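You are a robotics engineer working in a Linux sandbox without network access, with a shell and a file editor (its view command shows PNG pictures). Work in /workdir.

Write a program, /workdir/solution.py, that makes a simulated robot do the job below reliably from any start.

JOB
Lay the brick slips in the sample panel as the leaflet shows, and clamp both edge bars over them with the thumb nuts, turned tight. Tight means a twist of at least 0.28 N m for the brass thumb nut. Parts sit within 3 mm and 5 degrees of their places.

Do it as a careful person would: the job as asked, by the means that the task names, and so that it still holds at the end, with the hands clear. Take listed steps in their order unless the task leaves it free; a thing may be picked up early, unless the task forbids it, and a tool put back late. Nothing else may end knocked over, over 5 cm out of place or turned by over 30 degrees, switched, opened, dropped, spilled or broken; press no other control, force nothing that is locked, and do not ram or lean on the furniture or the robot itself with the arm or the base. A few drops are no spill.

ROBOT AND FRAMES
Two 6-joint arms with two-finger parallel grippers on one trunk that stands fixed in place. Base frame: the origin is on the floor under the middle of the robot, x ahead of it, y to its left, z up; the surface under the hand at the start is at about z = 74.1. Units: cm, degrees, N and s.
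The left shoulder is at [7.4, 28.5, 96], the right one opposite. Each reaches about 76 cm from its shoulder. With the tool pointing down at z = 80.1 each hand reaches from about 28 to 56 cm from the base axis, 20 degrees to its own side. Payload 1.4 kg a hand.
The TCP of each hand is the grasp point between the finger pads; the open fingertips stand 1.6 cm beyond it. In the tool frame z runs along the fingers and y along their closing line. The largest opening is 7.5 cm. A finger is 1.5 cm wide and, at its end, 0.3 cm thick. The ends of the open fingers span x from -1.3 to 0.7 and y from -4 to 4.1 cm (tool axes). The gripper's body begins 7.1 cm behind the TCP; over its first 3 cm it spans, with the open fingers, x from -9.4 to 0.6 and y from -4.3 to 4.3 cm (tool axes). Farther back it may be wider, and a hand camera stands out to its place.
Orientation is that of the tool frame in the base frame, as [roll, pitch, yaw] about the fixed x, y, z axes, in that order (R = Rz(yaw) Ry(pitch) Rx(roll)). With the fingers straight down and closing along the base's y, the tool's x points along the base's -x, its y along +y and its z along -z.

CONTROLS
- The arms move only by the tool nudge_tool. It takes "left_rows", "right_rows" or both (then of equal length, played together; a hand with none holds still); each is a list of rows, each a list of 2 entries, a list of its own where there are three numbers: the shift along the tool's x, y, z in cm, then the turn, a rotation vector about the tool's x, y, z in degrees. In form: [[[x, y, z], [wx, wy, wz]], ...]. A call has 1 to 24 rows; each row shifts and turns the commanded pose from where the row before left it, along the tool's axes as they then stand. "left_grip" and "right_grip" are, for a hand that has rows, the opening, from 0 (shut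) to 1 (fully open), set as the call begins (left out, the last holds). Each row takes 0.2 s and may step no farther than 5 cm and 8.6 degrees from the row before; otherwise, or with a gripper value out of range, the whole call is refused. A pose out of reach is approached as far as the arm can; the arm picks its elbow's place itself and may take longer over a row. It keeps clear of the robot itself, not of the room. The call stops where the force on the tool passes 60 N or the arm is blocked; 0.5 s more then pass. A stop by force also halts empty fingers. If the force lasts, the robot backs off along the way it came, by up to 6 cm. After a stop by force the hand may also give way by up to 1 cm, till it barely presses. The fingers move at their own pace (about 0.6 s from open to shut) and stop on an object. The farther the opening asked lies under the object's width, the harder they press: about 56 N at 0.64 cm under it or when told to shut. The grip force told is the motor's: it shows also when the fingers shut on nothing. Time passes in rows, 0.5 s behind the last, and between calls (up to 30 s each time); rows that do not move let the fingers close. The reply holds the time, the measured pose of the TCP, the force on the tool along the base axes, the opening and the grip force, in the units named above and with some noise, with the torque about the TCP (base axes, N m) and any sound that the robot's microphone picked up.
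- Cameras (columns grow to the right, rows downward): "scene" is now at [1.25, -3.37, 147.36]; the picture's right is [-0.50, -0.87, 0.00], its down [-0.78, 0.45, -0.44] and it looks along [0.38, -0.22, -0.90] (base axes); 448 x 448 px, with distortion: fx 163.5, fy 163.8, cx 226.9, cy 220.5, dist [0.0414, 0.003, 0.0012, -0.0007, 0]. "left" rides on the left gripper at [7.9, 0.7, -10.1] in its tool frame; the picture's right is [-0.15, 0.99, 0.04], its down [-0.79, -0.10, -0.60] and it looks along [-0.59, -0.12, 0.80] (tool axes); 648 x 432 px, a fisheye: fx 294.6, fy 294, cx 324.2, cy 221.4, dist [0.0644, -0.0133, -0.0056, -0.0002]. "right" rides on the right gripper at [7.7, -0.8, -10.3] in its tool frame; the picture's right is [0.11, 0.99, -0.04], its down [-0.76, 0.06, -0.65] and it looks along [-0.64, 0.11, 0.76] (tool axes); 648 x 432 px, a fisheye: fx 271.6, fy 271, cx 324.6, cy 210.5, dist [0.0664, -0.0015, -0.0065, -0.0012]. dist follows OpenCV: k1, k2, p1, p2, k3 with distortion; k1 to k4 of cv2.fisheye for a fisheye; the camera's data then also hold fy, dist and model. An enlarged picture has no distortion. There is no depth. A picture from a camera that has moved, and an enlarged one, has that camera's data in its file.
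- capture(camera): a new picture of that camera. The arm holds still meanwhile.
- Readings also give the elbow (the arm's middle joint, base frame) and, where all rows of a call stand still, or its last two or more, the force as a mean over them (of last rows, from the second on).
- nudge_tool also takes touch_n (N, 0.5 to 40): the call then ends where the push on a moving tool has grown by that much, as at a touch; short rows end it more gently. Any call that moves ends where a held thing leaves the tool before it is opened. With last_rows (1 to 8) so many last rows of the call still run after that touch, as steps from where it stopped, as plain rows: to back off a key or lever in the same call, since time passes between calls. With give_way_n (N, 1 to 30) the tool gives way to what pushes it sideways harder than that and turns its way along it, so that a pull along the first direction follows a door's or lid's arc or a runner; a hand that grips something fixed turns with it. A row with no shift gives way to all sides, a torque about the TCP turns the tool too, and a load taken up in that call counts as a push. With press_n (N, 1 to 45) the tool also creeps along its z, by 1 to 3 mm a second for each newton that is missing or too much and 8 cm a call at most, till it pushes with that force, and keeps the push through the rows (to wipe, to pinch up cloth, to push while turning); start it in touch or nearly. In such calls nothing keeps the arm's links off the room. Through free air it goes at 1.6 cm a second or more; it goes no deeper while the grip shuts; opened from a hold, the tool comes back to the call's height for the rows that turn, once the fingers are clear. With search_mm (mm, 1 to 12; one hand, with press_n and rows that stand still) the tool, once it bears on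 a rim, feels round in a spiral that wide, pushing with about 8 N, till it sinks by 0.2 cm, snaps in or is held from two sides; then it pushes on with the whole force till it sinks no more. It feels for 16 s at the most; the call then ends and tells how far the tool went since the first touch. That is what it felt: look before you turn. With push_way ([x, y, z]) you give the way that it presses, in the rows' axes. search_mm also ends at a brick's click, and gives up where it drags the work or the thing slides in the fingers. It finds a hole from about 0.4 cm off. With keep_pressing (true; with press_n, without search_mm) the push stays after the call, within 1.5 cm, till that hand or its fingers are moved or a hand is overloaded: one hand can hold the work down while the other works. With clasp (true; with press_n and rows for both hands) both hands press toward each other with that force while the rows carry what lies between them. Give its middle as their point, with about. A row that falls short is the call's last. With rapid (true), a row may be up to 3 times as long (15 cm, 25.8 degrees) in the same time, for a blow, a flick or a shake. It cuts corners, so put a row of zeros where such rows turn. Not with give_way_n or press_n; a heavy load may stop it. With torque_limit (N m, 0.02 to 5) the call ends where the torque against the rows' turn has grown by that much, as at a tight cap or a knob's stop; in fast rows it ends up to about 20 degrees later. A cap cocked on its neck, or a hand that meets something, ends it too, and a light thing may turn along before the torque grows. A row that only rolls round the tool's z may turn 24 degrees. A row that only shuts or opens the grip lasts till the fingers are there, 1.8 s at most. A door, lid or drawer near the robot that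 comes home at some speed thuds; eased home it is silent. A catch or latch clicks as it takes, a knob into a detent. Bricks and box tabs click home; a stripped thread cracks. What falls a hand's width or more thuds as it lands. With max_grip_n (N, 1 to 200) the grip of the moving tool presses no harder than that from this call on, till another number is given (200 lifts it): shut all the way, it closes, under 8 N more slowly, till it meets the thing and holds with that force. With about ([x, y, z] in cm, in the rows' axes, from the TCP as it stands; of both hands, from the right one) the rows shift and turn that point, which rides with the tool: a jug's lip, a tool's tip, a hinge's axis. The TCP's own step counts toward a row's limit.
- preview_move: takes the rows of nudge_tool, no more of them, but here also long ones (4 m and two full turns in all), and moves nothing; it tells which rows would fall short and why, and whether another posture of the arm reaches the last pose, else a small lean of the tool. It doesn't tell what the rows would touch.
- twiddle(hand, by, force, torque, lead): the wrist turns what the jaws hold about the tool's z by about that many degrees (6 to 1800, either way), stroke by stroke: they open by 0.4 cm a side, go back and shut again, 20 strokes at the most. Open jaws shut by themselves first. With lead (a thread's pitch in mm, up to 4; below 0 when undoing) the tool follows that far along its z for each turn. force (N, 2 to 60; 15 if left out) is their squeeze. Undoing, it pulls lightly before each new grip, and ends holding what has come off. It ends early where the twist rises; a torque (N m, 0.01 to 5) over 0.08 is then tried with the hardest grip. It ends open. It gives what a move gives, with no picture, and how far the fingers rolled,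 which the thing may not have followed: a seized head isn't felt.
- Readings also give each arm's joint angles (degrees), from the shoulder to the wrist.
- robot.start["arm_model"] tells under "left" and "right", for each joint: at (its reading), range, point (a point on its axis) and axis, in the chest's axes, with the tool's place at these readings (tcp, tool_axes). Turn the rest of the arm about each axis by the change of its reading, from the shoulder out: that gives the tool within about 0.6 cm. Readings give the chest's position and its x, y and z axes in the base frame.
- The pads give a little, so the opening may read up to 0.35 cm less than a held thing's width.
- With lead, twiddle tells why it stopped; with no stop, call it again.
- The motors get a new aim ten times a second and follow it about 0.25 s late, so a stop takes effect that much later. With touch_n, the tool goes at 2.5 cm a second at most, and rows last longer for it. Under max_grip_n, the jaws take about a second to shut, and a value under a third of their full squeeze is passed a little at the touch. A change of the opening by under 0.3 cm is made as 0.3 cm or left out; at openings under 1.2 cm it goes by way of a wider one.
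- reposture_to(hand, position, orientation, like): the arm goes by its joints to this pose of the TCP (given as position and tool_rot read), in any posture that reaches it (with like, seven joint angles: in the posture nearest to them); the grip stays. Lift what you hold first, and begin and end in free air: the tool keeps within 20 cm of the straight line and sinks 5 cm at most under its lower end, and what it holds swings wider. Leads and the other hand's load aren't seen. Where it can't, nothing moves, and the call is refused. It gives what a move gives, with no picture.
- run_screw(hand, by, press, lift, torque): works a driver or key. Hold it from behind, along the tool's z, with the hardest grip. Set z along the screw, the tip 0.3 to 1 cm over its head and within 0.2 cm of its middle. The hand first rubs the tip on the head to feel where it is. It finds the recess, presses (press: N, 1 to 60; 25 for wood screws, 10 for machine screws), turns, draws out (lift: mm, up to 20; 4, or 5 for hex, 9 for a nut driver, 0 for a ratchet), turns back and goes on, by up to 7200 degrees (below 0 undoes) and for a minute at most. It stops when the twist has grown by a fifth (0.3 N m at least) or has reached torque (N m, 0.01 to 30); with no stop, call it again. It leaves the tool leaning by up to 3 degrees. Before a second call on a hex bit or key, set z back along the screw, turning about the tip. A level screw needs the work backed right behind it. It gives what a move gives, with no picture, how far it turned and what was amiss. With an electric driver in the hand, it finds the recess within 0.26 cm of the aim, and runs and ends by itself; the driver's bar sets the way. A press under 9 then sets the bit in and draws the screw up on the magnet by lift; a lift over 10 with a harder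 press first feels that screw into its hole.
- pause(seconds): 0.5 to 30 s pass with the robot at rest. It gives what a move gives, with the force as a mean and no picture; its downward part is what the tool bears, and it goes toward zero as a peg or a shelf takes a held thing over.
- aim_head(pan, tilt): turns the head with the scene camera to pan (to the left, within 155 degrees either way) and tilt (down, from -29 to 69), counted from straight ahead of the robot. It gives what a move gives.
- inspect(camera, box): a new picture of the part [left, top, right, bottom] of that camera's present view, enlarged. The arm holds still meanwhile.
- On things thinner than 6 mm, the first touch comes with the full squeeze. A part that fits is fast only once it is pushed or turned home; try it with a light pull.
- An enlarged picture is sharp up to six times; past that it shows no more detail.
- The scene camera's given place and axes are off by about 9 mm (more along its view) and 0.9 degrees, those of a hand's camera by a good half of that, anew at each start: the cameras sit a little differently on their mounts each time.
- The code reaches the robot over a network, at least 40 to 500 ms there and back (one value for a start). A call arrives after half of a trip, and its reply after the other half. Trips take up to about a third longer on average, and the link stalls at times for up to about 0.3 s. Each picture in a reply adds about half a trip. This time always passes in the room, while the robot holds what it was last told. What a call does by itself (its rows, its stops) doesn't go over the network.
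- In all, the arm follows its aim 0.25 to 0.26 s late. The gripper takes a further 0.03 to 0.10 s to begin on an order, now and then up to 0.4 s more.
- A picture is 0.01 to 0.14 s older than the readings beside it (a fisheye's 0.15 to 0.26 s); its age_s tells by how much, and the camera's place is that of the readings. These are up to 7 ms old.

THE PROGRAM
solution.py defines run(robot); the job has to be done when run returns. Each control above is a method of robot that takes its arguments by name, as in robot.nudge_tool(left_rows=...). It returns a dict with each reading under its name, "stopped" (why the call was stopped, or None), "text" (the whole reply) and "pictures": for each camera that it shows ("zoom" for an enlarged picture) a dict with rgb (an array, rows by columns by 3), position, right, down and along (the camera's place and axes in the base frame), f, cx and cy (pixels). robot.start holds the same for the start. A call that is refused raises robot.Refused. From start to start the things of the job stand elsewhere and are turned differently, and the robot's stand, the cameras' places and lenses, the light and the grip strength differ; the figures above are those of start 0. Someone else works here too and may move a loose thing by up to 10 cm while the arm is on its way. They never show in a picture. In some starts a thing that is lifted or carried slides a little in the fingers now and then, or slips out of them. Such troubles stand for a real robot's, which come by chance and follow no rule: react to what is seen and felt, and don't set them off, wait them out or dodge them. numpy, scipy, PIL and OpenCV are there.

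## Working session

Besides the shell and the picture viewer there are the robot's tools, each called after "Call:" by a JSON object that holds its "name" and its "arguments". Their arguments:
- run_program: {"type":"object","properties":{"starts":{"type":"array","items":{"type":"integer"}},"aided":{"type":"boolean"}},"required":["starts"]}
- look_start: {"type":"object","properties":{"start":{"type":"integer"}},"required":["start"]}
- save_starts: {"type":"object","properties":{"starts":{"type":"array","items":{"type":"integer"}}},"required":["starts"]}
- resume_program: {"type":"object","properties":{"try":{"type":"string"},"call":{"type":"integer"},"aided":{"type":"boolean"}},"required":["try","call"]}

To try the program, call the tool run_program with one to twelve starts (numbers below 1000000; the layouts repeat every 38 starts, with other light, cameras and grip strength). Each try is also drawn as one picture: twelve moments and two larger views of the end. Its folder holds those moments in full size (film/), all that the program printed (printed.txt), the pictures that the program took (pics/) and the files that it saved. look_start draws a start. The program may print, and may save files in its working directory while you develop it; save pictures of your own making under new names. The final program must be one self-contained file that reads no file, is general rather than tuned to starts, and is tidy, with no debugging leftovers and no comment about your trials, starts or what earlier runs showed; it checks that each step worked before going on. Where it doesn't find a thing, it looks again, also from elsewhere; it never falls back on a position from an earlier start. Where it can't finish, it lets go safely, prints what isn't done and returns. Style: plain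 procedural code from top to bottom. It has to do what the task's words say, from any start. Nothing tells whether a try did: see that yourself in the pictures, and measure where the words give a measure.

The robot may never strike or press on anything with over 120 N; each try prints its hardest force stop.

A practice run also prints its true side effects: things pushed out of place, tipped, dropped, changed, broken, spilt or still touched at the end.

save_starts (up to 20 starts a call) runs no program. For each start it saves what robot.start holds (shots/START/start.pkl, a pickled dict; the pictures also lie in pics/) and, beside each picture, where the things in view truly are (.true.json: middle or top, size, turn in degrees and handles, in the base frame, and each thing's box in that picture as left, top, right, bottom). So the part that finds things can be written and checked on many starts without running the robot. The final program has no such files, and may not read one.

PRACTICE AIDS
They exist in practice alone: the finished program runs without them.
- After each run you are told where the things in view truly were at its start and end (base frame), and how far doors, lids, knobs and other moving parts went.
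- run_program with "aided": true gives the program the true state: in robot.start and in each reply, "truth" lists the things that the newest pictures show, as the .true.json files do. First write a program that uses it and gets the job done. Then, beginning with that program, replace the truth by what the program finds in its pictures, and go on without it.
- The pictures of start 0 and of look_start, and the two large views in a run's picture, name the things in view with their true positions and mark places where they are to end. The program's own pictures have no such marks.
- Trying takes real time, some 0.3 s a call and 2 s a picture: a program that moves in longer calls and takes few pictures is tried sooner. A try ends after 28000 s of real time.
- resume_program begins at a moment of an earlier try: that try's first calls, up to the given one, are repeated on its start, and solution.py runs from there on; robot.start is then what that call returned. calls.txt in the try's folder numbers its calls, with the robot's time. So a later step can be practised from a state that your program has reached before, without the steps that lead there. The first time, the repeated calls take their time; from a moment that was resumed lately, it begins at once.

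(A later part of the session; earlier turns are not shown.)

```bash
cd /workdir && cat src/e_arm.py
```

```text
# ---------------------------------------------------------------- moving an arm

def note(hand, reply):
    """Keeps an arm's readings. The first joint has play, so it trails its motor."""
    arm, read = arms[hand], pose(reply[hand + "_position"])
    read[:3, :3] = Rotation.from_euler("xyz", reply[hand + "_tool_rot"], degrees=True).as_matrix()
    joints = joints_for(hand, read)[0]
    swung = joints[0] - arm.get("joints", joints)[0]
    arm.update(read=read, joints=joints, opening=reply[hand + "_opening"], twist=reply[hand + "_wrist_torque"][2],
               trail=np.clip(arm.get("trail", 0) - swung / BASE_PLAY, -1, 1))


def hand_pose(hand, then=None):
    """Where the fingers are now, or were at earlier readings."""
    arm = arms[hand]
    readings = then or arm
    return true_pose(hand, arm["errors"], readings["joints"] + [readings["trail"] * BASE_PLAY, 0, 0, 0, 0, 0])


def commanded(hand):
    """Where the motors are sent: beyond the aim by what friction holds each joint back, and by
    what it gives under the force that the fingertips are to push with."""
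    arm = arms[hand]
    joints = joints_for(hand, arm["aim"])[0]
    tips = (link_poses(hand, joints + np.eye(7, 6))[-1] @ pose(FINGERTIP))[:, :3, 3]
    torques = (tips[:6] - tips[6]) @ arm["push"] / np.radians(100)
    return link_poses(hand, joints + arm["drag"] + JOINT_GIVE * torques)[-1]


def send(robot, hand, aims, opening=None, push=(0, 0, 0), **options):
    """Leads the arm through the aims, which are poses as it reads them. Tells whether it got
    through without a stop."""
    arm, rows = arms[hand], []
    for aim in aims:
        before, change = commanded(hand), joints_for(hand, aim)[0] - joints_for(hand, arm["aim"])[0]
        full = JOINT_DRAG * [1, to_polar(hand, aim)[1] / 45, 1, 1, 1, 1]
        arm.update(aim=aim, drag=np.clip(arm["drag"] + 3 * change, -full, full), push=np.clip(push, arm["push"] - 2, arm["push"] + 2))
        step = inv(before) @ commanded(hand)
        turn = turn_of(step)
        count = int(1 + max(length(step[:3, 3]) / 4.5, length(turn) / (24 if options.get("rapid") else 8)))
        rows += [[(step[:3, 3] / count @ pose(turn=turn * i / count)[:3, :3]).tolist(), (turn / count).tolist()] for i in range(count)]
    if opening is not None:
        options[hand + "_grip"] = float(min(opening / FULL_OPENING, 1))
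    for first in range(0, len(rows), 24):
        reply = robot.nudge_tool(**{hand + "_rows": rows[first:first + 24]}, **options)
        note(hand, reply)
        if reply["stopped"] or "out of reach" in reply["text"]:
            arm.update(aim=arm["read"], push=np.zeros(3))
            if "robot's body" in reply["text"]:
                arm["barred"].append(hand_pose(hand))
            return False
    return True


def set_opening(robot, hand, opening, **options):
    send(robot, hand, [arms[hand]["aim"]] * 6, opening, **options)


def move(robot, hand, goal, **options):
    """Moves the hand straight by what lies between it and the goal. Of the lead that the aim
    already has, only so much is kept, which bounds the push on anything in the way."""
    arm, bound = arms[hand], np.repeat([0.6, 2], 3)
    lead = gap(arm["read"], arm["aim"])
    step = gap(hand_pose(hand), goal) + np.clip(lead, -bound, bound) - lead
    count = int(1 + length(step[:3]) / 1.2)
    return send(robot, hand, [stepped(arm["aim"], step * share) for share in np.linspace(0.2 / count, 1, count + 1)], **options)


def settle(robot, hand, goal, across, height, turn, tries=5):
    """Corrects the hand's pose until it is near enough to the goal."""
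    for _ in range(tries):
        miss = gap(hand_pose(hand), goal)
        if is_within(miss, across, height, turn):
            return True
        move(robot, hand, goal if abs(miss[2]) > height else raised(goal, -miss[2]))
    return is_within(gap(hand_pose(hand), goal), across, height, turn)


def travel(robot, hand, goal, opening=None):
    """Takes the hand to the goal over everything on the table."""
    arm = arms[hand]
    way = route(hand, hand_pose(hand), goal, arm["opening"] if opening is None else opening)
    arm["aim"] = arm["read"]
    through = send(robot, hand, link_poses(hand, readings_for(hand, way)[0])[-1], opening)
    arm["aim"] = arm["read"]
    if not through or not settle(robot, hand, goal, 0.9, 0.9, 3, 3):
        raise Trouble("the arm did not arrive")


def park(robot, hand):
    """Swings the arm aside, clear of the other arm and of the head camera's view."""
    rest = from_polar(hand, np.array([100 * SIDE[hand], 26, 0, 0, 0, 0]))
    if length(gap(hand_pose(hand), rest)[:3]) > 5:
        travel(robot, hand, rest)


# ---------------------------------------------------------------- the hand cameras

def look(robot, hand):
    """A picture by the hand's camera, with the hand itself and the lens's rim masked."""
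    picture, T = prepared(robot.capture(camera=hand)["pictures"][hand]), hand_pose(hand)
    picture["camera"] = T @ arms[hand]["mount"]
    rows, columns = np.indices(picture["usable"].shape)
    picture["usable"][np.hypot(columns - picture["cx"], rows - picture["cy"]) > 1.08 * picture["f"]] = 0
    for finger in finger_points(arms[hand]["opening"]).reshape(2, -1, 3):
        finger = np.vstack([finger, finger[-2:] + [(-2.5, 0, -4), (0, 0.5, -2.4)]])
        face = finger * [1, 0, 1] + xyz(y=np.sign(finger[0, 1]) * arms[hand]["opening"] / 2)
        blot(picture, apply(T, np.vstack([finger, face])), 4)
    for y in np.arange(-12, 12, 2):
        blot(picture, apply(T, [(0.7, y + dy, z) for dy in (0, 2) for z in (-6.8, -11)]), 4)
    return picture


def find_mount(robot, hand):
    """Measures where the camera sits on the hand, from the outline of the open fingers."""
    picture = prepared(robot.capture(camera=hand)["pictures"][hand])
    picture["camera"] = inv(arms[hand]["read"]) @ picture["camera"]
    fingers, score = fit(picture, np.eye(4), finger_edges, (0.7, 0.6, 0.7, 0.06, 0.06, 0.3))
    return score, inv(fingers) @ picture["camera"]


def calibration_views(hand):
    """Varied hand poses from which the camera sees much of the panel."""
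    side, views = SIDE[hand], []
    for along, across, height, yaw, tilt in ((8, -2, 17, -20, 0), (12, 2, 10, -75, 0), (-4, -3, 9, -85, 20), (-6, -4, 10, -10, 10),
                                             (13, -3, 9, 35, -10), (11, 3, 9, 0, 30), (4, -5, 9, -120, -5), (15, -4, 7, -30, 0)):
        middle = world["panel"][:3, 3] + (across, side * along, height)
        toward = (shoulder(hand) - middle) * [1, 1, 0]
        choices = tip_pose(middle + np.arange(0, 14, 2)[:, None] * toward / length(toward), side * yaw, tilt)
        views += list(choices[strain(hand, choices) < 2][:1])
    return views


def show_panel(robot, hand):
    """Shows the panel to a hand's camera from several sides, and keeps the pictures and readings."""
    arm, best, sights = arms[hand], 0, []
    map_obstacles()
    for view in calibration_views(hand):
        travel(robot, hand, view, FULL_OPENING)
        if best < 0.72:
            score, mount = find_mount(robot, hand)
            if score > best:
                best, arm["mount"] = score, mount
        sights.append({"joints": arm["joints"], "trail": arm["trail"], "picture": look(robot, hand)})
    park(robot, hand)
    arm["sights"] = sights


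def solve_errors(hand):
    """Works out from the pictures of the panel where the fingers truly are for given readings."""
    arm = arms[hand]

    def misses(unknowns):
        arm["errors"] = unknowns * ERROR_SPREAD
        rows = [gap(hand_pose(hand, sight), T) / np.repeat([0.08, 0.15], 3) for sight, T in seen]
        return np.concatenate(rows + [unknowns])

    solution = np.zeros(len(ERROR_SPREAD))
    for shift, turn in ((1.2, 2.5), (0.5, 1.0), (0.2, 0.4)):
        seen = []
        for sight in arm["sights"]:
            T, picture = hand_pose(hand, sight), sight["picture"]
            picture["camera"] = T @ arm["mount"]
            panel, score = fit(picture, world["panel"], panel_edges, [shift] * 3 + [turn] * 3, apply(inv(world["panel"]), T[:3, 3]))
            if score > 0.35:
                seen.append((sight, world["panel"] @ inv(panel) @ T))
        if len(seen) < 2:
            raise Trouble(f"the {hand} hand's camera does not find the panel")
        solution = least_squares(misses, solution, loss="soft_l1", f_scale=3, max_nfev=15).x
        misses(solution)
```

```bash
cd /workdir && cat src/f_skills.py
```

```text
# ---------------------------------------------------------------- handling parts

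FOUND = 0.42


def fit_panel(picture, hand, guess):
    """The panel's pose as this arm sees it."""
    near = apply(inv(guess), hand_pose(hand)[:3, 3])
    for shift, turn in ((0.2, 0.5), (0.7, 1.0)):
        panel, score = fit(picture, guess, panel_edges, (shift, shift, 0.2, 0.4, 0.4, turn), near)
        if score > 0.3:
            return panel
    raise Trouble("the panel is not where it was")


def sight_part(robot, hand, part, shift, turn):
    """Brings a loose part's pose up to date from the hand's camera."""
    picture, tilt = look(robot, hand), 4 if part.get("perched") else 0.4
    spread = np.array([shift, shift, 0.15 + 0.2 * shift, tilt, tilt, turn])
    fits = []
    for widening in (1, 1.6, 2.5, 0.5):
        fits.append(fit_part(picture, part["kind"], part["pose"], widening * spread))
        T, score = max(fits, key=lambda found: found[1])
        if score > 0.6:
            break
    if score < FOUND:
        forget(part)
        raise Trouble(f"the {part['kind']} is not where it was")
    part["pose"] = T


def check_grip(hand, kind):
    if abs(arms[hand]["opening"] + 0.12 - size_of(kind)[1]) > 0.45:
        raise Trouble(f"the {kind} is not in the fingers")


def sight_load(robot, hand, high_up=False):
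    """Measures how the part sits in the fingers. The smallest change that explains the picture
    is taken, the more so close to the panel: a turn between the pads first, then a slide. Gives
    the picture, with the part masked."""
    load, picture = arms[hand]["load"], look(robot, hand)
    kind, pads = load["kind"], apply(inv(load["pose"]), FINGERTIP - (0, 0, 0.4))
    check_grip(hand, kind)
    changes = [((0.006, 0.003, 0.003, 0.05, 2, 0.05), 0), ((0.25, 0.05, 0.18, 0.4, 3, 0.3), 0.005 if high_up else 0.06),
               ((1.2, 0.1, 0.5, 1.5, 8, 0.5), 0.08)]
    if kind == "thumb nut":
        changes[1:] = [((0.2, 0.2, 0.05, 0.5, 0.5, 0), 0.04)]
    best, seen = 0.25, hand_pose(hand) @ load["pose"]
    for spread, margin in changes:
        T, score = fit_part(picture, kind, hand_pose(hand) @ load["pose"], spread, pads)
        if score > best + margin:
            best, seen = score, T
        if best > max(load["score"] - 0.12, 0.52) and (margin or not high_up):
            break
    if best < 0.3 and kind != "thumb nut":
        raise Trouble(f"the {kind} sits badly in the fingers")
    load.update(pose=inv(hand_pose(hand)) @ seen, score=max(load["score"], best))
    blot(picture, apply(seen, corners(kind)), 4)
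    return picture


def grasp(robot, hand, part, grip):
    """Goes down to a loose part by sight and shuts the fingers on it."""
    kind = part["kind"]
    travel(robot, hand, raised(part["pose"] @ grip, 6), opening_for(kind))
    sight_part(robot, hand, part, 0.8, 3)
    move(robot, hand, raised(part["pose"] @ grip, 2.2))
    sight_part(robot, hand, part, 0.25, 1)
    goal = part["pose"] @ grip
    settle(robot, hand, raised(goal, 2.2), 0.25, 1.2, 1.5)
    move(robot, hand, goal, touch_n=25)
    for across in (0.6, 0.2 if kind == "thumb nut" else 0.35):
        too_low = max(gap(hand_pose(hand), goal)[2], 0)
        settle(robot, hand, raised(goal, -too_low - 0.15), across, 0.32, 2, 5)
    if not is_within(gap(hand_pose(hand), raised(goal, -0.3)), 0.6, 0.65, 3):
        raise Trouble(f"the fingers do not get round the {kind}")
    set_opening(robot, hand, 0)
    check_grip(hand, kind)


def pick_up(robot, hand, part, grip):
    grasp(robot, hand, part, grip)
    held = inv(hand_pose(hand)) @ part["pose"]
    held[1, 3] = 0
    arms[hand]["load"] = {"kind": part["kind"], "pose": held, "score": 0}
    forget(part)
    move(robot, hand, raised(hand_pose(hand), 4))
    sight_load(robot, hand, high_up=True)


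def open_and_leave(robot, hand, width):
    """Takes the strain off the arm, opens just enough to let go, and rises."""
    send(robot, hand, [arms[hand]["read"]] * 5, width + 0.45)
    arms[hand]["load"] = None
    move(robot, hand, raised(hand_pose(hand), 5.5))


def line_up(robot, hand, panel, target, across):
    """Brings the held part to a pose in free air, given in the panel's frame, by sight. Gives
    the panel's pose as last seen."""
    load = arms[hand]["load"]
    move(robot, hand, panel @ target @ inv(load["pose"]))
    for _ in range(4):
        panel = fit_panel(sight_load(robot, hand), hand, panel)
        miss = gap(hand_pose(hand) @ load["pose"], panel @ target)
        if is_within(miss, across, 0.4, 3) and abs(miss[5]) * size_of(load["kind"])[0] < 100 * across:
            break
        settle(robot, hand, panel @ target @ inv(load["pose"]), 0.8 * across, 0.33, 0.6, 4)
    return panel


def carry_over(robot, hand, target):
    """Brings the held part well above a pose in the panel's frame. Gives the panel's pose as seen."""
    load = arms[hand]["load"]
    travel(robot, hand, world["panel"] @ raised(target, 3.8) @ inv(load["pose"]))
    panel = fit_panel(sight_load(robot, hand, high_up=True), hand, world["panel"])
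    settle(robot, hand, panel @ raised(target, 3.8) @ inv(load["pose"]), 0.25, 0.9, 1)
    return panel


def sight_seated(robot, hand, kind, panel, target, doubt):
    """Looks at a part just let go. Gives the panel's pose, the part's pose on it, and whether
    resting on the pocket's rim explains the picture better, by doubt, than lying flat."""
    picture = look(robot, hand)
    around = dict(picture, usable=picture["usable"].copy())
    blot(around, apply(panel @ target, corners(kind, 0.3)), 2)
    panel = fit_panel(around, hand, panel)
    stances = [(np.eye(4), 0)]
    for out in [(1, 0, 0), (-1, 0, 0), (0, 1, 0), (0, -1, 0)] * (kind != "edge bar"):
        slope = np.degrees(0.74 / abs(size_of(kind) @ out))
        stances.append((pose(0.42 * np.array(out) + (0, 0, 0.37), slope * np.cross(out, (0, 0, 1))), doubt))
    fits = [fit_part(picture, kind, panel @ target @ stance, (0.1, 0.1, 0.02, 0.1, 0.1, 0.6), loose=False) for stance, _ in stances]
    best = np.argmax([score - handicap for (_, score), (_, handicap) in zip(fits, stances)])
    if fits[best][1] < 0.3:
        raise Trouble(f"the {kind} is not seen in its place")
    return panel, inv(panel) @ fits[best][0], best > 0


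def bed_in(robot, hand, seat, panel, target, grip):
    """Rubs a slip to and fro under the fingertips, which takes it off its pocket's rim, and checks
    that a slip or bar lies flat in its seat."""
    kind, T, way = SEATS[seat][0], target, (panel @ target)[:3, 0]
    touch = raised(grip, size_of(kind)[2] - apply(grip, FINGERTIP)[2])
    for doubt in (0.12, 0.18, 0.25):
        if kind != "edge bar":
            set_opening(robot, hand, 0)
            draw(robot, hand, panel @ T @ touch, [far * way / length(way) for far in (0.8, -1.6)])
        panel, T, perched = sight_seated(robot, hand, kind, panel, target, doubt)
        if not perched:
            world["seated"][seat] = T
            return
        way = gap(panel @ T, panel @ target)[:3] * [1, 1, 0]
    raise Trouble(f"the {kind} rests on the rim of its pocket")


def seat_load(robot, hand, seat, target):
    """Lowers the held slip or bar into its seat and lets go."""
    load = arms[hand]["load"]
    kind, panel = load["kind"], carry_over(robot, hand, target)
    mouth, across = (2.35, 0.1) if kind == "edge bar" else (1.3, 0.14)
    for _ in range(4):
        panel = line_up(robot, hand, panel, raised(target, mouth), across)
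        # With a deep grip the fingertips come down on the ribs before the slip reaches the floor.
        tips = apply(inv(load["pose"]), finger_points(0))[:, 2].min()
        rest = 0 if kind == "edge bar" else max(0.75 * world["scale"] - tips, 0)
        for above in [*np.linspace(mouth, rest - 0.1, round(2 * mouth) + 1)[1:], rest - 0.1]:
            goal = panel @ raised(target, above) @ inv(load["pose"])
            if not move(robot, hand, goal, touch_n=25) or gap(goal, hand_pose(hand))[2] > 0.7:
                break
        panel = fit_panel(sight_load(robot, hand), hand, panel)
        miss = apply(inv(panel @ target) @ hand_pose(hand) @ load["pose"], corners(kind)[:4]) - corners(kind)[:4]
        if miss[:, 2].max() < rest + 0.35 and np.abs(miss[:, :2].mean(0)).max() < 0.25:
            break
    else:
        move(robot, hand, raised(hand_pose(hand), 4))
        raise Trouble(f"the {kind} does not go into its place")
    open_and_leave(robot, hand, size_of(kind)[1])
    bed_in(robot, hand, seat, panel, target, inv(load["pose"]))


def set_down(robot, hand, spot):
    """Puts the held part on a free spot of the table."""
    load = arms[hand]["load"]
    travel(robot, hand, raised(spot, 4) @ inv(load["pose"]))
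    check_grip(hand, load["kind"])
    with suppress(Trouble):
        sight_load(robot, hand)
    move(robot, hand, raised(spot, 1.5) @ inv(load["pose"]))
    move(robot, hand, raised(spot, -0.3) @ inv(load["pose"]), touch_n=25)
    world["parts"].append({"kind": load["kind"], "pose": spot})
    open_and_leave(robot, hand, size_of(load["kind"])[1] + 1)


def draw(robot, hand, touch, shifts):
    """Presses the shut fingers down at a pose, draws them along and rises. Gives how far they went."""
    arm = arms[hand]
    move(robot, hand, raised(touch, 1.2))
    move(robot, hand, raised(touch, -0.2), touch_n=25)
    going = send(robot, hand, [arm["aim"]] * 4, push=xyz(z=-7))
    for shift in shifts:
        aims = [pose(share * shift) @ arm["aim"] for share in np.linspace(0, 1, int(5 + length(shift) / 0.7))]
        going = going and send(robot, hand, aims, push=xyz(z=-7) + 4 * shift / length(shift))
    send(robot, hand, [arm["aim"]] * 4)
    gone = apply(hand_pose(hand) - touch, FINGERTIP) * [1, 1, 0]
    move(robot, hand, raised(hand_pose(hand), 5.5))
    return gone


def slide(robot, hand, part, press, shift):
    """Draws a part over the table under the shut fingers."""
    travel(robot, hand, raised(part["pose"] @ press, 5), 0)
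    sight_part(robot, hand, part, 0.8, 3)
    before = part["pose"]
    part["pose"] = pose(draw(robot, hand, before @ press, [shift])) @ before
    sight_part(robot, hand, part, 1.0, 8)
    if length(gap(before, part["pose"])[:2]) < 0.3 * length(shift):
        raise Trouble(f"the {part['kind']} does not slide")


# ---------------------------------------------------------------- the thumb nuts

# The twist that counts as tight and the twist aimed at, in N m beyond that of a nut running free.
TIGHT, TWIST_AIM = 0.3, 0.4
# The least and the most turning that brings a nut down on its bar.
NUT_RUN = (1100, 2900)
NUT_GRIP = tip_pose((-0.25, 0, 0.65))


def round_nut(hand, nut, turns):
    """The hand's poses round a nut at these angles."""
    return nut @ pose(turn=xyz(z=turns)) @ inv(arms[hand]["load"]["pose"])


def widest_stroke(hand, nut, grip):
    """The longest run of angles, clockwise, through which the hand turns easily round a nut."""
    turns = np.arange(360, -180, -6)
    cost = strain(hand, raised(nut, 0.4) @ pose(turn=xyz(z=turns)) @ grip, opening_for("thumb nut"))
    windows = [slice(first, first + count) for first in range(60) for count in (25, 21, 17, 13, 9, 5)]
    return turns[min(windows, key=lambda window: cost[window].max() + 150 / len(cost[window]))]


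def swing(robot, hand, nut, turns, opening, **options):
    aims = link_poses(hand, readings_for(hand, round_nut(hand, nut, turns))[0])[-1]
    return send(robot, hand, aims, opening, **options)


def start_nut(robot, hand, seat, turns):
    """Sets the held nut on its stud and turns it until a light pull does not lift it off. Gives
    the pose of its seat as this arm sees it."""
    arm, target = arms[hand], seat_pose(seat) @ pose(turn=(0, 0, turns[0]))
    panel = carry_over(robot, hand, target)
    for aside in ((0, 0), (0, 0), (0.25, 0), (-0.25, 0), (0, 0.25), (0, -0.25)):
        panel = line_up(robot, hand, panel, pose((*aside, 1.6)) @ target, 0.12)
        for above in (1.1, 0.7, 0.35):
            move(robot, hand, panel @ pose((*aside, above)) @ target @ inv(arm["load"]["pose"]), touch_n=25)
        nut = panel @ pose(xyz(*aside)) @ seat_pose(seat)
        swing(robot, hand, raised(nut, 0.4), turns[1:], 0, torque_limit=0.4)
        height = hand_pose(hand)[2, 3]
        send(robot, hand, [arm["read"]] * 6, push=xyz(z=5))
        holds = hand_pose(hand)[2, 3] < height + 0.5
        send(robot, hand, [arm["aim"]] * 3)
        if holds:
            return panel @ seat_pose(seat)
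        swing(robot, hand, raised(nut, 2.2), np.r_[[turns[-1]] * 3, turns[::-1]], 0)
    raise Trouble("the thumb nut does not take the thread")


def fresh_grip(robot, hand, nut, turns):
    """Opens round a nut, turns back to the start of the stroke, shuts again and takes up the play."""
    now = turns[length(gap(hand_pose(hand), round_nut(hand, nut, turns))[:, 3:]).argmin()]
    back = np.linspace(now, turns[0], int(2 + (turns[0] - now) / 17))
    swing(robot, hand, nut, np.r_[now, now, back], opening_for("thumb nut"), rapid=True)
    settle(robot, hand, round_nut(hand, nut, turns[0]), 0.4, 0.45, 3, 3)
    swing(robot, hand, nut, turns[0] - np.r_[0, 0, 0, 0, 3], 0)
    check_grip(hand, "thumb nut")


def tighten(robot, hand, nut, turns, running):
    """Turns a nut on in small steps until the twist is reached or the pads slip. Tells whether it is tight."""
    fresh_grip(robot, hand, nut, turns)
    twists = [0, 0]
    for turn in np.arange(turns[0] - 5, max(turns[-1], turns[0] - 50), -2.5):
        swing(robot, hand, nut, [turn], 0)
        twists.append(arms[hand]["twist"] - running)
        steady = np.convolve(twists, np.ones(3) / 3, "valid")
        runs_free, slips = len(steady) > 2 and steady[-1] < 0.1, steady[-1] < steady.max() - 0.07
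        if steady[-1] > TWIST_AIM or runs_free or slips:
            break
    return steady.max() > TIGHT


def run_down(robot, hand, seat, nut, turns, turned):
    """Runs a nut, already turned so far, down its stud stroke by stroke and turns it tight."""
    arm, running = arms[hand], []
    arm["load"] = {"kind": "thumb nut", "pose": inv(NUT_GRIP)}
    part = {"kind": "thumb nut", "pose": world["panel"] @ seat_pose(seat)}
    world["parts"].append(part)
    try:
        for turned in range(turned, NUT_RUN[1], np.ptp(turns)):
            fresh_grip(robot, hand, nut, turns)
            if turned < NUT_RUN[0]:
                free = swing(robot, hand, nut, turns[2::2], 0, torque_limit=0.35, rapid=True)
            else:
                free = swing(robot, hand, nut, turns[1:], 0, torque_limit=0.22)
            if free and arm["twist"] < np.median(running + [arm["twist"]]) + 0.12:
                running.append(arm["twist"])
            elif tighten(robot, hand, nut, turns, np.median(running or [0.1])):
                forget(part)
                world["seated"][seat] = seat_pose(seat)
                return
        raise Trouble("the thumb nut does not come tight")
    finally:
        open_and_leave(robot, hand, opening_for("thumb nut"))


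def screw_on(robot, hand, seat):
    """Screws the held nut onto its stud."""
    load = arms[hand]["load"]
    load["pose"] = pose(load["pose"][:3, 3]) @ DOWN
    turns = widest_stroke(hand, world["panel"] @ seat_pose(seat), inv(load["pose"]))
    run_down(robot, hand, seat, start_nut(robot, hand, seat, turns), turns, np.ptp(turns))


def finish_in_place(robot, hand, seat, target, grip):
    """Goes back to a part that lies at its seat, and beds it in or turns it tight."""
    kind = SEATS[seat][0]
    if kind == "thumb nut":
        turns = widest_stroke(hand, world["panel"] @ seat_pose(seat), NUT_GRIP)
        target, grip = seat_pose(seat), pose(turn=(0, 0, turns[0])) @ NUT_GRIP
    travel(robot, hand, raised(world["panel"] @ target @ grip, 5.5), opening_for(kind))
    panel = fit_panel(look(robot, hand), hand, world["panel"])
    if kind == "thumb nut":
        for above in (3, 0.3):
            settle(robot, hand, raised(panel @ target @ grip, above), 0.3, 0.5, 2)
        run_down(robot, hand, seat, panel @ target, turns, NUT_RUN[0])
    else:
        bed_in(robot, hand, seat, panel, target, grip)
```

```bash
cd /workdir && cat src/g_main.py dev/hooks.py exp/u.py; cat tools/ed.py tools/ev.sh tools/lg.sh
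```

```text
# ---------------------------------------------------------------- the job

TRIES = 6
HEAD_AIMS = [(0, 60), (-20, 60), (20, 60), (0, 50), (0, 69), (-40, 60)]
# Where the hand cameras search, ahead of the robot and beside the panel's middle. The strip
# along the trunk, which the head camera can't see, comes first.
SEARCH_PLACES = [(19, -12), (19, 12), (19, -38), (19, 38)] + [(x, y) for x in (40, 62) for y in (-38, -12, 12, 38)]


def park_all(robot, but=None):
    for hand in SIDE:
        if hand != but:
            park(robot, hand)


def search(robot, place):
    """Looks for parts round a place on the table with a hand's camera."""
    yaw, back = (a.ravel() for a in np.meshgrid(np.arange(-120, 121, 15), (7, 12, 17)))
    views = tip_pose(place + (0, 0, 17), yaw) @ pose(xyz(back))
    views, back = (a[apply(views, [arms["left"]["mount"][:3, 3]])[:, 0, 0] > 17] for a in (views, back))
    costs = {hand: strain(hand, views) + 0.2 * back + variety(len(views)) for hand in SIDE}
    hand = min(SIDE, key=lambda hand: costs[hand].min())
    if costs[hand].min() < np.inf:
        park_all(robot, but=hand)
        travel(robot, hand, views[costs[hand].argmin()], FULL_OPENING)
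        view = plan_view([look(robot, hand)])
        rows, columns = np.indices(view["usable"].shape)
        view["usable"][np.hypot(columns - view["cx"], rows - view["cy"]) > 1.4 * view["f"]] = 0
        for leaflet in world["leaflets"]:
            blot(view, leaflet, 3)
        find_parts(view, lenience=0.1)


def look_over(robot):
    """Surveys the table, and searches with the hands for what is missing then."""
    map_obstacles()
    park_all(robot)
    survey(robot)
    for x, y in SEARCH_PLACES:
        if world["gauged"] and any(map(is_missing, KINDS)):
            map_obstacles()
            with suppress(Trouble):
                search(robot, xyz(x, y + world["panel"][1, 3], table_height()))


def face_panel(robot):
    map_obstacles()
    park_all(robot)
    pan, tilt = HEAD_AIMS[world["failures"]]
    robot.aim_head(pan=pan, tilt=tilt)
    find_panel(robot)


def calibrate(robot, hand):
    show_panel(robot, hand)
    solve_errors(hand)


def gauge(robot):
    """Measures the kit's scale by shutting the fingers on the slip that is easiest to reach."""
    choices = [(np.inf, None, None, None)]
    for part in world["parts"]:
        if part["kind"].endswith("slip"):
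            map_obstacles(part)
            grips, poor = grips_for(part["kind"])
            for hand in SIDE:
                cost = poor + grip_strain(hand, part["pose"] @ grips, FULL_OPENING) + variety(len(grips)) + variety(1)
                choices.append((cost.min() + (part["kind"] == "half slip"), hand, part, grips[cost.argmin()]))
    cost, hand, part, grip = min(choices, key=lambda choice: choice[0])
    if cost == np.inf:
        raise Trouble("no slip can be reached")
    map_obstacles(part)
    grasp(robot, hand, part, grip)
    width = arms[hand]["opening"] + PAD_GIVE
    open_and_leave(robot, hand, width + 1)
    park(robot, hand)
    set_scale(width / SIZE[part["kind"]][1])
    for hand in SIDE:
        solve_errors(hand)
    world.update(parts=[], gauged=True)


def best_plan(planner, parts):
    return min((planner(part) + (part,) for part in parts), key=lambda plan: plan[0])


def plan_room(blocked):
    """The move of a neighbour that does most to free a part that can't be reached."""
    plans, parts = [(np.inf,) * 6], world["parts"]
    for other in parts:
        distance = length(other["pose"][:3, 3] - blocked["pose"][:3, 3])
        if other is not blocked and distance < 28:
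            cost, *rest = plan_move(other, away_from=blocked)
            forget(other)
            plans.append((cost + distance / 5 + min(plan_move(blocked)[0], plan_slide(blocked)[0], 60), *rest, other))
            world["parts"] = parts
    return min(plans, key=lambda plan: plan[0])


def advance(robot, kind):
    """Makes the best next move toward seating a part of this kind: takes it if it can be gripped,
    or slides it to where it can (a nut would tip over), or else makes room round it."""
    parts = loose_parts(kind)
    cost, hand, grip, seat, target, part = best_plan(plan_move, parts)
    if cost == np.inf:
        cost, hand, press, shift, part = best_plan(plan_slide, parts)
        if cost < np.inf and kind != "thumb nut":
            map_obstacles(part)
            park_all(robot, but=hand)
            slide(robot, hand, part, press, shift)
            return
        cost, hand, grip, seat, target, part, _ = best_plan(plan_room, parts)
    if cost == np.inf:
        raise Trouble(f"no {kind} can be reached")
    map_obstacles(part)
    park_all(robot, but=hand)
    pick_up(robot, hand, part, grip)
    if seat is None:
        set_down(robot, hand, target)
    elif kind == "thumb nut":
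        screw_on(robot, hand, seat)
    else:
        seat_load(robot, hand, seat, target)


def return_to(robot, part, seat):
    """Finishes a part that was left or dropped at its seat."""
    forget(part)
    map_obstacles()
    grips, poor = grips_for(part["kind"])
    plans = []
    for hand in SIDE:
        cost, where = seat_strain(hand, part["kind"], [seat], grips)
        cost = cost + poor + variety(len(grips))
        plans.append((cost.min(), hand, where[cost.argmin()][1], grips[cost.argmin()]))
    _, hand, target, grip = min(plans, key=lambda plan: plan[0])
    park_all(robot, but=hand)
    finish_in_place(robot, hand, seat, target, grip)


def seat_one(robot, kind):
    """Brings one more part of this kind into a seat."""
    seats = open_seats(kind)
    for _ in range(10):
        at_seat = [(part, seat) for part in loose_parts(kind) for seat in seats for turn in same_looks(kind)
                   if is_within(gap(part["pose"], world["panel"] @ seat_pose(seat) @ turn), 0.8, 3, 8)]
        if at_seat and (world["failures"] < 3 or kind == "thumb nut"):
            return_to(robot, *at_seat[0])
        elif loose_parts(kind):
            advance(robot, kind)
        else:
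            raise Trouble(f"no loose {kind} is in sight")
        if open_seats(kind) != seats:
            return
    raise Trouble(f"the {kind} gets no nearer to its place")


def free_hand(robot, hand):
    """After a failed step: takes the hand up and away from the trunk, and puts down what it still holds."""
    arm = arms[hand]
    map_obstacles()
    if hand_pose(hand)[2, 3] < TRUNK_ZONE[2]:
        move(robot, hand, lifted(hand_pose(hand)))
        move(robot, hand, lifted(pose(xyz(np.clip(26 - hand_pose(hand)[0, 3], 0, 5))) @ hand_pose(hand)))
    if arm["load"] and arm["opening"] > 0.5:
        kind, grip = arm["load"]["kind"], inv(arm["load"]["pose"])
        spots = free_spots(kind)
        cost = grip_strain(hand, spots @ grip, opening_for(kind)) + 0.05 * length(spots[:, :3, 3] - hand_pose(hand)[:3, 3])
        if not np.isfinite(cost).any():
            raise Trouble(f"there is no room to put the {kind} down")
        set_down(robot, hand, spots[np.argmin(cost + variety(len(cost)))])
    arm["load"] = None


def insist(robot, step, *arguments):
    """Does a step. Where it fails, the hands are freed, the table is looked over and it is tried again."""
    for world["failures"] in range(TRIES):
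        try:
            if world["failures"] and "panel" in world:
                for hand in SIDE:
                    free_hand(robot, hand)
                look_over(robot)
            step(robot, *arguments)
            return
        except (Trouble, robot.Refused) as trouble:
            print(f"A step failed: {trouble}.")
    raise Trouble(f"the step failed {TRIES} times")


def run(robot):
    for hand in SIDE:
        arms[hand] = {"push": np.zeros(3), "drag": np.zeros(6), "errors": np.zeros(len(ERROR_SPREAD)), "barred": [], "load": None}
        note(hand, robot.start)
        arms[hand].update(aim=arms[hand]["read"], mount=inv(arms[hand]["read"]) @ prepared(robot.start["pictures"][hand])["camera"])
    world.clear()
    world.update({"scale": 1.0, "gauged": False, "table height": ROUGH_TABLE_HEIGHT, "head error": np.eye(4), "parts": [], "seated": {},
                  "clutter": np.zeros(MAP_SHAPE), "table": map_points()[..., 0] > 25, "chance": np.random.default_rng(0)})
    try:
        insist(robot, face_panel)
        insist(robot, look_over)
        for hand in SIDE:
            insist(robot, calibrate, hand)
        insist(robot, gauge)
        for _ in range(2 * len(KINDS)):
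            insist(robot, look_over)
            unfinished = [kind for kind in KINDS if open_seats(kind)]
            if not unfinished:
                break
            for _ in open_seats(unfinished[0]):
                insist(robot, seat_one, unfinished[0])
    except Trouble as trouble:
        print(f"Giving up: {trouble}.")
        for hand in SIDE:
            with suppress(Trouble, robot.Refused):
                free_hand(robot, hand)
                park(robot, hand)
    undone = [f"{len(open_seats(kind))} x {kind}" for kind in KINDS if open_seats(kind)]
    print("Not done: " + ", ".join(undone) if undone else "The panel is laid and both thumb nuts are tight.")



# ======== development hooks (never part of the final file)
import pickle, sys, time, os
np.set_printoptions(suppress=True, precision=2, linewidth=170)
_LOG = open('out.txt', 'w'); _FITS = []; _N = [0]; _LAST = {}
def log(*a):
    print('[%d t%.0f]' % (_N[0], _LAST.get('t', 0)), *a, file=_LOG); _LOG.flush()
class Spy:
    def __init__(s, r): s.r = r; s.start = r.start; s.Refused = r.Refused
    def __getattr__(s, n):
        def f(**k):
            rep = getattr(s.r, n)(**k); _N[0] += 1
            for key in ('t', 'truth'):
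                if key in rep: _LAST[key] = rep[key]
            if 't' in rep: _LAST['rep'] = rep
            if rep.get('stopped'): log('STOP', n, rep['stopped'])
            for key in rep:
                if 'sound' in key or 'heard' in key or 'reach' in key: log('SOUND', key, rep[key])
            if n == 'inspect' and k['camera'] == 'scene':
                p = dict(rep['pictures']['zoom']); p['rgb'] = cv2.imencode('.png', p['rgb'])[1]
                pickle.dump(dict(n=_N[0], box=k['box'], pic=p, truth=rep.get('truth')), open('scene.pkl', 'ab'))
            return rep
        return f
def overlay(picture, T, model, text='', guess=None):
    im = picture['rgb'][..., ::-1].copy(); im[picture['usable'] == 0] //= 2
    for TT, col in ((guess, (255, 80, 0)), (T, (0, 200, 0))):
        if TT is None: continue
        E = model(apply(inv(TT), picture['camera'][:3, 3]))
        for p in project(picture, apply(TT, E[:, :3])):
            if np.abs(p).max() < 2000: cv2.circle(im, (int(p[0] * 16), int(p[1] * 16)), 12 if TT is T else 6, col, -1, cv2.LINE_AA, 4)
    cv2.putText(im, text, (100, im.shape[0] - 10), 0, .6, (0, 255, 255), 2)
    return im
_fit = fit
def fit(picture, guess, model, spread, pivot=(0, 0, 0), tint=None):
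    T, s = _fit(picture, guess, model, spread, pivot, tint)
    who = sys._getframe(1).f_code.co_name; loc = sys._getframe(1).f_locals
    if picture.get('model') == 'fisheye':
        meta = {k: v for k, v in picture.items() if k not in ('rgb', 'channels', 'usable')}
        pickle.dump(dict(i=len(_FITS), who=who, up=sys._getframe(2).f_code.co_name, meta=meta, key=picture['rgb'][100:300:20, 200:400:20].tobytes(), usable=cv2.imencode('.png', picture['usable'])[1],
                         guess=guess, spread=spread, pivot=pivot, T=T, s=s, kind=loc.get('kind'), loose=loc.get('loose'), scale=world['scale'], seated=dict(world['seated'])), open('cases.pkl', 'ab'))
    if picture.get('model') == 'fisheye':
        d = gap(pose(pivot), inv(guess) @ T @ pose(pivot))
        log('   fit#%d' % len(_FITS), who, '%.2f' % s, d)
        _FITS.append(0)
        pickle.dump(cv2.imencode('.jpg', overlay(picture, T, model, '#%d %s %.2f' % (len(_FITS) - 1, who, s)), [1, 85])[1], open('fits.pkl', 'ab'))
    return T, s
NAMES = {'yellow brick slip': 'yellow slip', 'red brick slip': 'red slip', 'brown half slip': 'half slip', 'edge bar': 'edge bar', 'brass thumb nut': 'thumb nut'}
def tpose(t): return pose(t['centre'][:2] + [t['foot_top_z'][0]], (0, 0, t['yaw'] + (90 if t['name'] == 'edge bar' else 0)))
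def true_world(tr):
    tr = list({(t['name'], tuple(t['centre'])): t for t in tr if 'centre' in t}.values())
    pan = [t for t in tr if t['name'] == 'sample panel'][0]
    _LAST['pan'] = pan; world['panel'] = tpose(pan); world['table height'] = world['panel'][2, 3]; world.setdefault('scale', pan['size'][0] / 45.2); world.setdefault('seated', {})
    world['parts'] = [dict(kind=NAMES[t['name']], pose=tpose(t)) for t in tr if t['name'] in NAMES and t['foot_top_z'][0] < table_height() + .5]
    H = np.zeros(MAP_SHAPE); P = np.concatenate([map_points(), H[..., None]], -1)
    for t in tr:
        if t['name'] not in NAMES and t is not pan:
            q = np.abs(apply(inv(tpose(t)), P)); s = np.array(t['size']); ins = (q[..., 0] < s[0] / 2) & (q[..., 1] < s[1] / 2)
            H = np.maximum(H, ins * s[2] * ((1 - q[..., 1] / (s[1] / 2)) if 'leaflet' in t['name'] else 1))
    world['clutter'] = H; world['table'] = P[..., 0] > 17
def true_off(kind, t):
    for x in _LAST.get('truth') or []:
        if x['name'] == 'sample panel': _LAST['pan'] = x
    c = [x for x in _LAST.get('truth') or [] if NAMES.get(x['name']) == kind]
    if not c or 'pan' not in _LAST: return None
    return min([np.r_[apply(inv(tpose(_LAST['pan'])), x['centre']) - t[:3, 3] - (0, 0, size_of(kind)[2] / 2), x['tilt']] for x in c], key=lambda v: length(v[:3]))
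def _wrap(name, after):
    f = globals()[name]
    def g(*a, **k):
        n = _N[0]
        try: r = f(*a, **k)
        except Trouble as e: log('TROUBLE in', name, e); raise
        after(r, _N[0] - n, *a, **k); return r
    globals()[name] = g
_wrap('settle', lambda r, n, robot, h, goal, *a, **k: n and log('  settle', r, n, gap(hand_pose(h), goal)))
_wrap('move', lambda r, n, robot, h, goal, **k: log('  move', gap(hand_pose(h), goal), 'lead', gap(arms[h]['read'], arms[h]['aim'])[:3], _LAST['rep'][h + '_force']))
_wrap('line_up', lambda r, n, robot, h, p, t, *a: log('  lined', n, gap(t, inv(r) @ hand_pose(h) @ arms[h]['load']['pose']), 'true', true_off(arms[h]['load']['kind'], t)))
_wrap('pick_up', lambda r, n, robot, h, part, grip: log('PICKED', h, part['kind'], n, 'vs plan', gap(np.eye(4), grip @ arms[h]['load']['pose']), 'open', arms[h]['opening'], size_of(part['kind'])[1]))
_wrap('seat_load', lambda r, n, robot, h, seat, t: log('SEATED', h, seat, n, gap(t, world['seated'][seat]) if seat in world['seated'] else None, 'true', true_off(SEATS[seat][0], t)))
_wrap('swing', lambda r, n, robot, h, nut, turns, op, **k: log('  swing', r, n, '%.0f' % turns[-1], gap(round_nut(h, nut, turns[-1]), hand_pose(h)), 'Tz', arms[h]['twist'], arms[h]['opening'], _LAST['rep'][h + '_force']))
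_wrap('start_nut', lambda r, n, robot, h, seat, turns: log('STARTED', h, seat, n, turns[0], turns[-1], 'true', true_off('thumb nut', seat_pose(seat))))
_wrap('screw_on', lambda r, n, robot, h, seat: log('SCREWED', h, seat, n))
_wrap('slide', lambda r, n, robot, h, part, press, shift: log('SLID', h, part['kind'], n, shift, part['pose'][:2, 3]))
_wrap('set_down', lambda r, n, robot, h, spot: log('SETDOWN', h, n, spot[:2, 3]))
_wrap('travel', lambda r, n, robot, h, goal, *a: log('  travel', h, n, goal[:3, 3], arms[h]['joints'].round()))
_wrap('solve_errors', lambda r, n, h: log('CALIBRATED', h, '%.3f' % world['scale'], arms[h]['errors'].round(1)))
_wrap('sight_seated', lambda r, n, robot, h, kind, p, t, d: r[2] and log('PERCHED', gap(t, r[1]), 'true', true_off(kind, t)))
_adv = advance
def advance(robot, kind):
    pickle.dump((_N[0], {k: v for k, v in world.items() if k not in ('heights', 'heights with margin', 'room', 'views')}, {h: {k: v for k, v in a.items() if k != 'sights'} for h, a in arms.items()}), gzip.open('states.pkl.gz', 'ab'))
    log('ADVANCE', kind)
    return _adv(robot, kind)
import gzip

def _parts(): return [(p['kind'][0], p['pose'][:2, 3].round(1).tolist(), *(['perched'] if p.get('perched') else [])) for p in world['parts']]
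_wrap('survey', lambda r, n, robot: log('SURVEY', sorted(world['seated']), world['panel'][:3, 3], _parts(), 'MISSING' * any(map(is_missing, KINDS))))
_wrap('search', lambda r, n, robot, place: log('SEARCH', place, n, _parts()))
_wrap('gauge', lambda r, n, robot: log('GAUGED', '%.3f' % world['scale'], table_height()))
_wrap('return_to', lambda r, n, robot, part, seat: log('RETURNED', seat))
_wrap('seat_one', lambda r, n, robot, kind: None)
_wrap('tighten', lambda r, n, robot, h, nut, turns, running: log('TIGHTEN', r, n, running, arms[h]['twist']))
_wrap('draw', lambda r, n, robot, h, touch, shifts: log('  DRAWN', r))

_run=run
def run(robot): _run(Spy(robot))
import re
def sub(f,a,b,n=1):
    s=open(f).read();assert a in s,(f,a);open(f,'w').write(s.replace(a,b,n))
def subfn(f,name,new):
    s=open(f).read()
    i=s.index('\ndef %s('%name)+1;m=re.search(r'\n\n\n',s[i:]);j=i+m.start() if m else len(s)
    open(f,'w').write(s[:i]+new.strip('\n')+s[j:] if new else s[:i]+s[j+3:])
A,B,C,D,E,F,G=['/workdir/src/'+n+'.py' for n in 'a_geom b_vision c_survey d_plan e_arm f_skills g_main'.split()]
#!/bin/bash
# ev.sh RUNNO starts...
r=$1; shift
for s in "$@"; do echo == $s; grep -hE "TIGHTEN|TROUBLE|STOP|SOUND|PERCHED|RETURNED|SLID" /workdir/runs/${r}_start$s/out.txt | grep -v "torque grew\|in seat_one" | sed 's/out of reach, approached as far as the arm can//; s/; the commanded.*//' | cut -c1-140 | head -${N:-24}; done
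#!/bin/bash
awk -F'[][ ]' -v a=$2 -v b=$3 '$2>=a && $2<=b' /workdir/runs/$1/out.txt | cut -c1-${4:-135}
```

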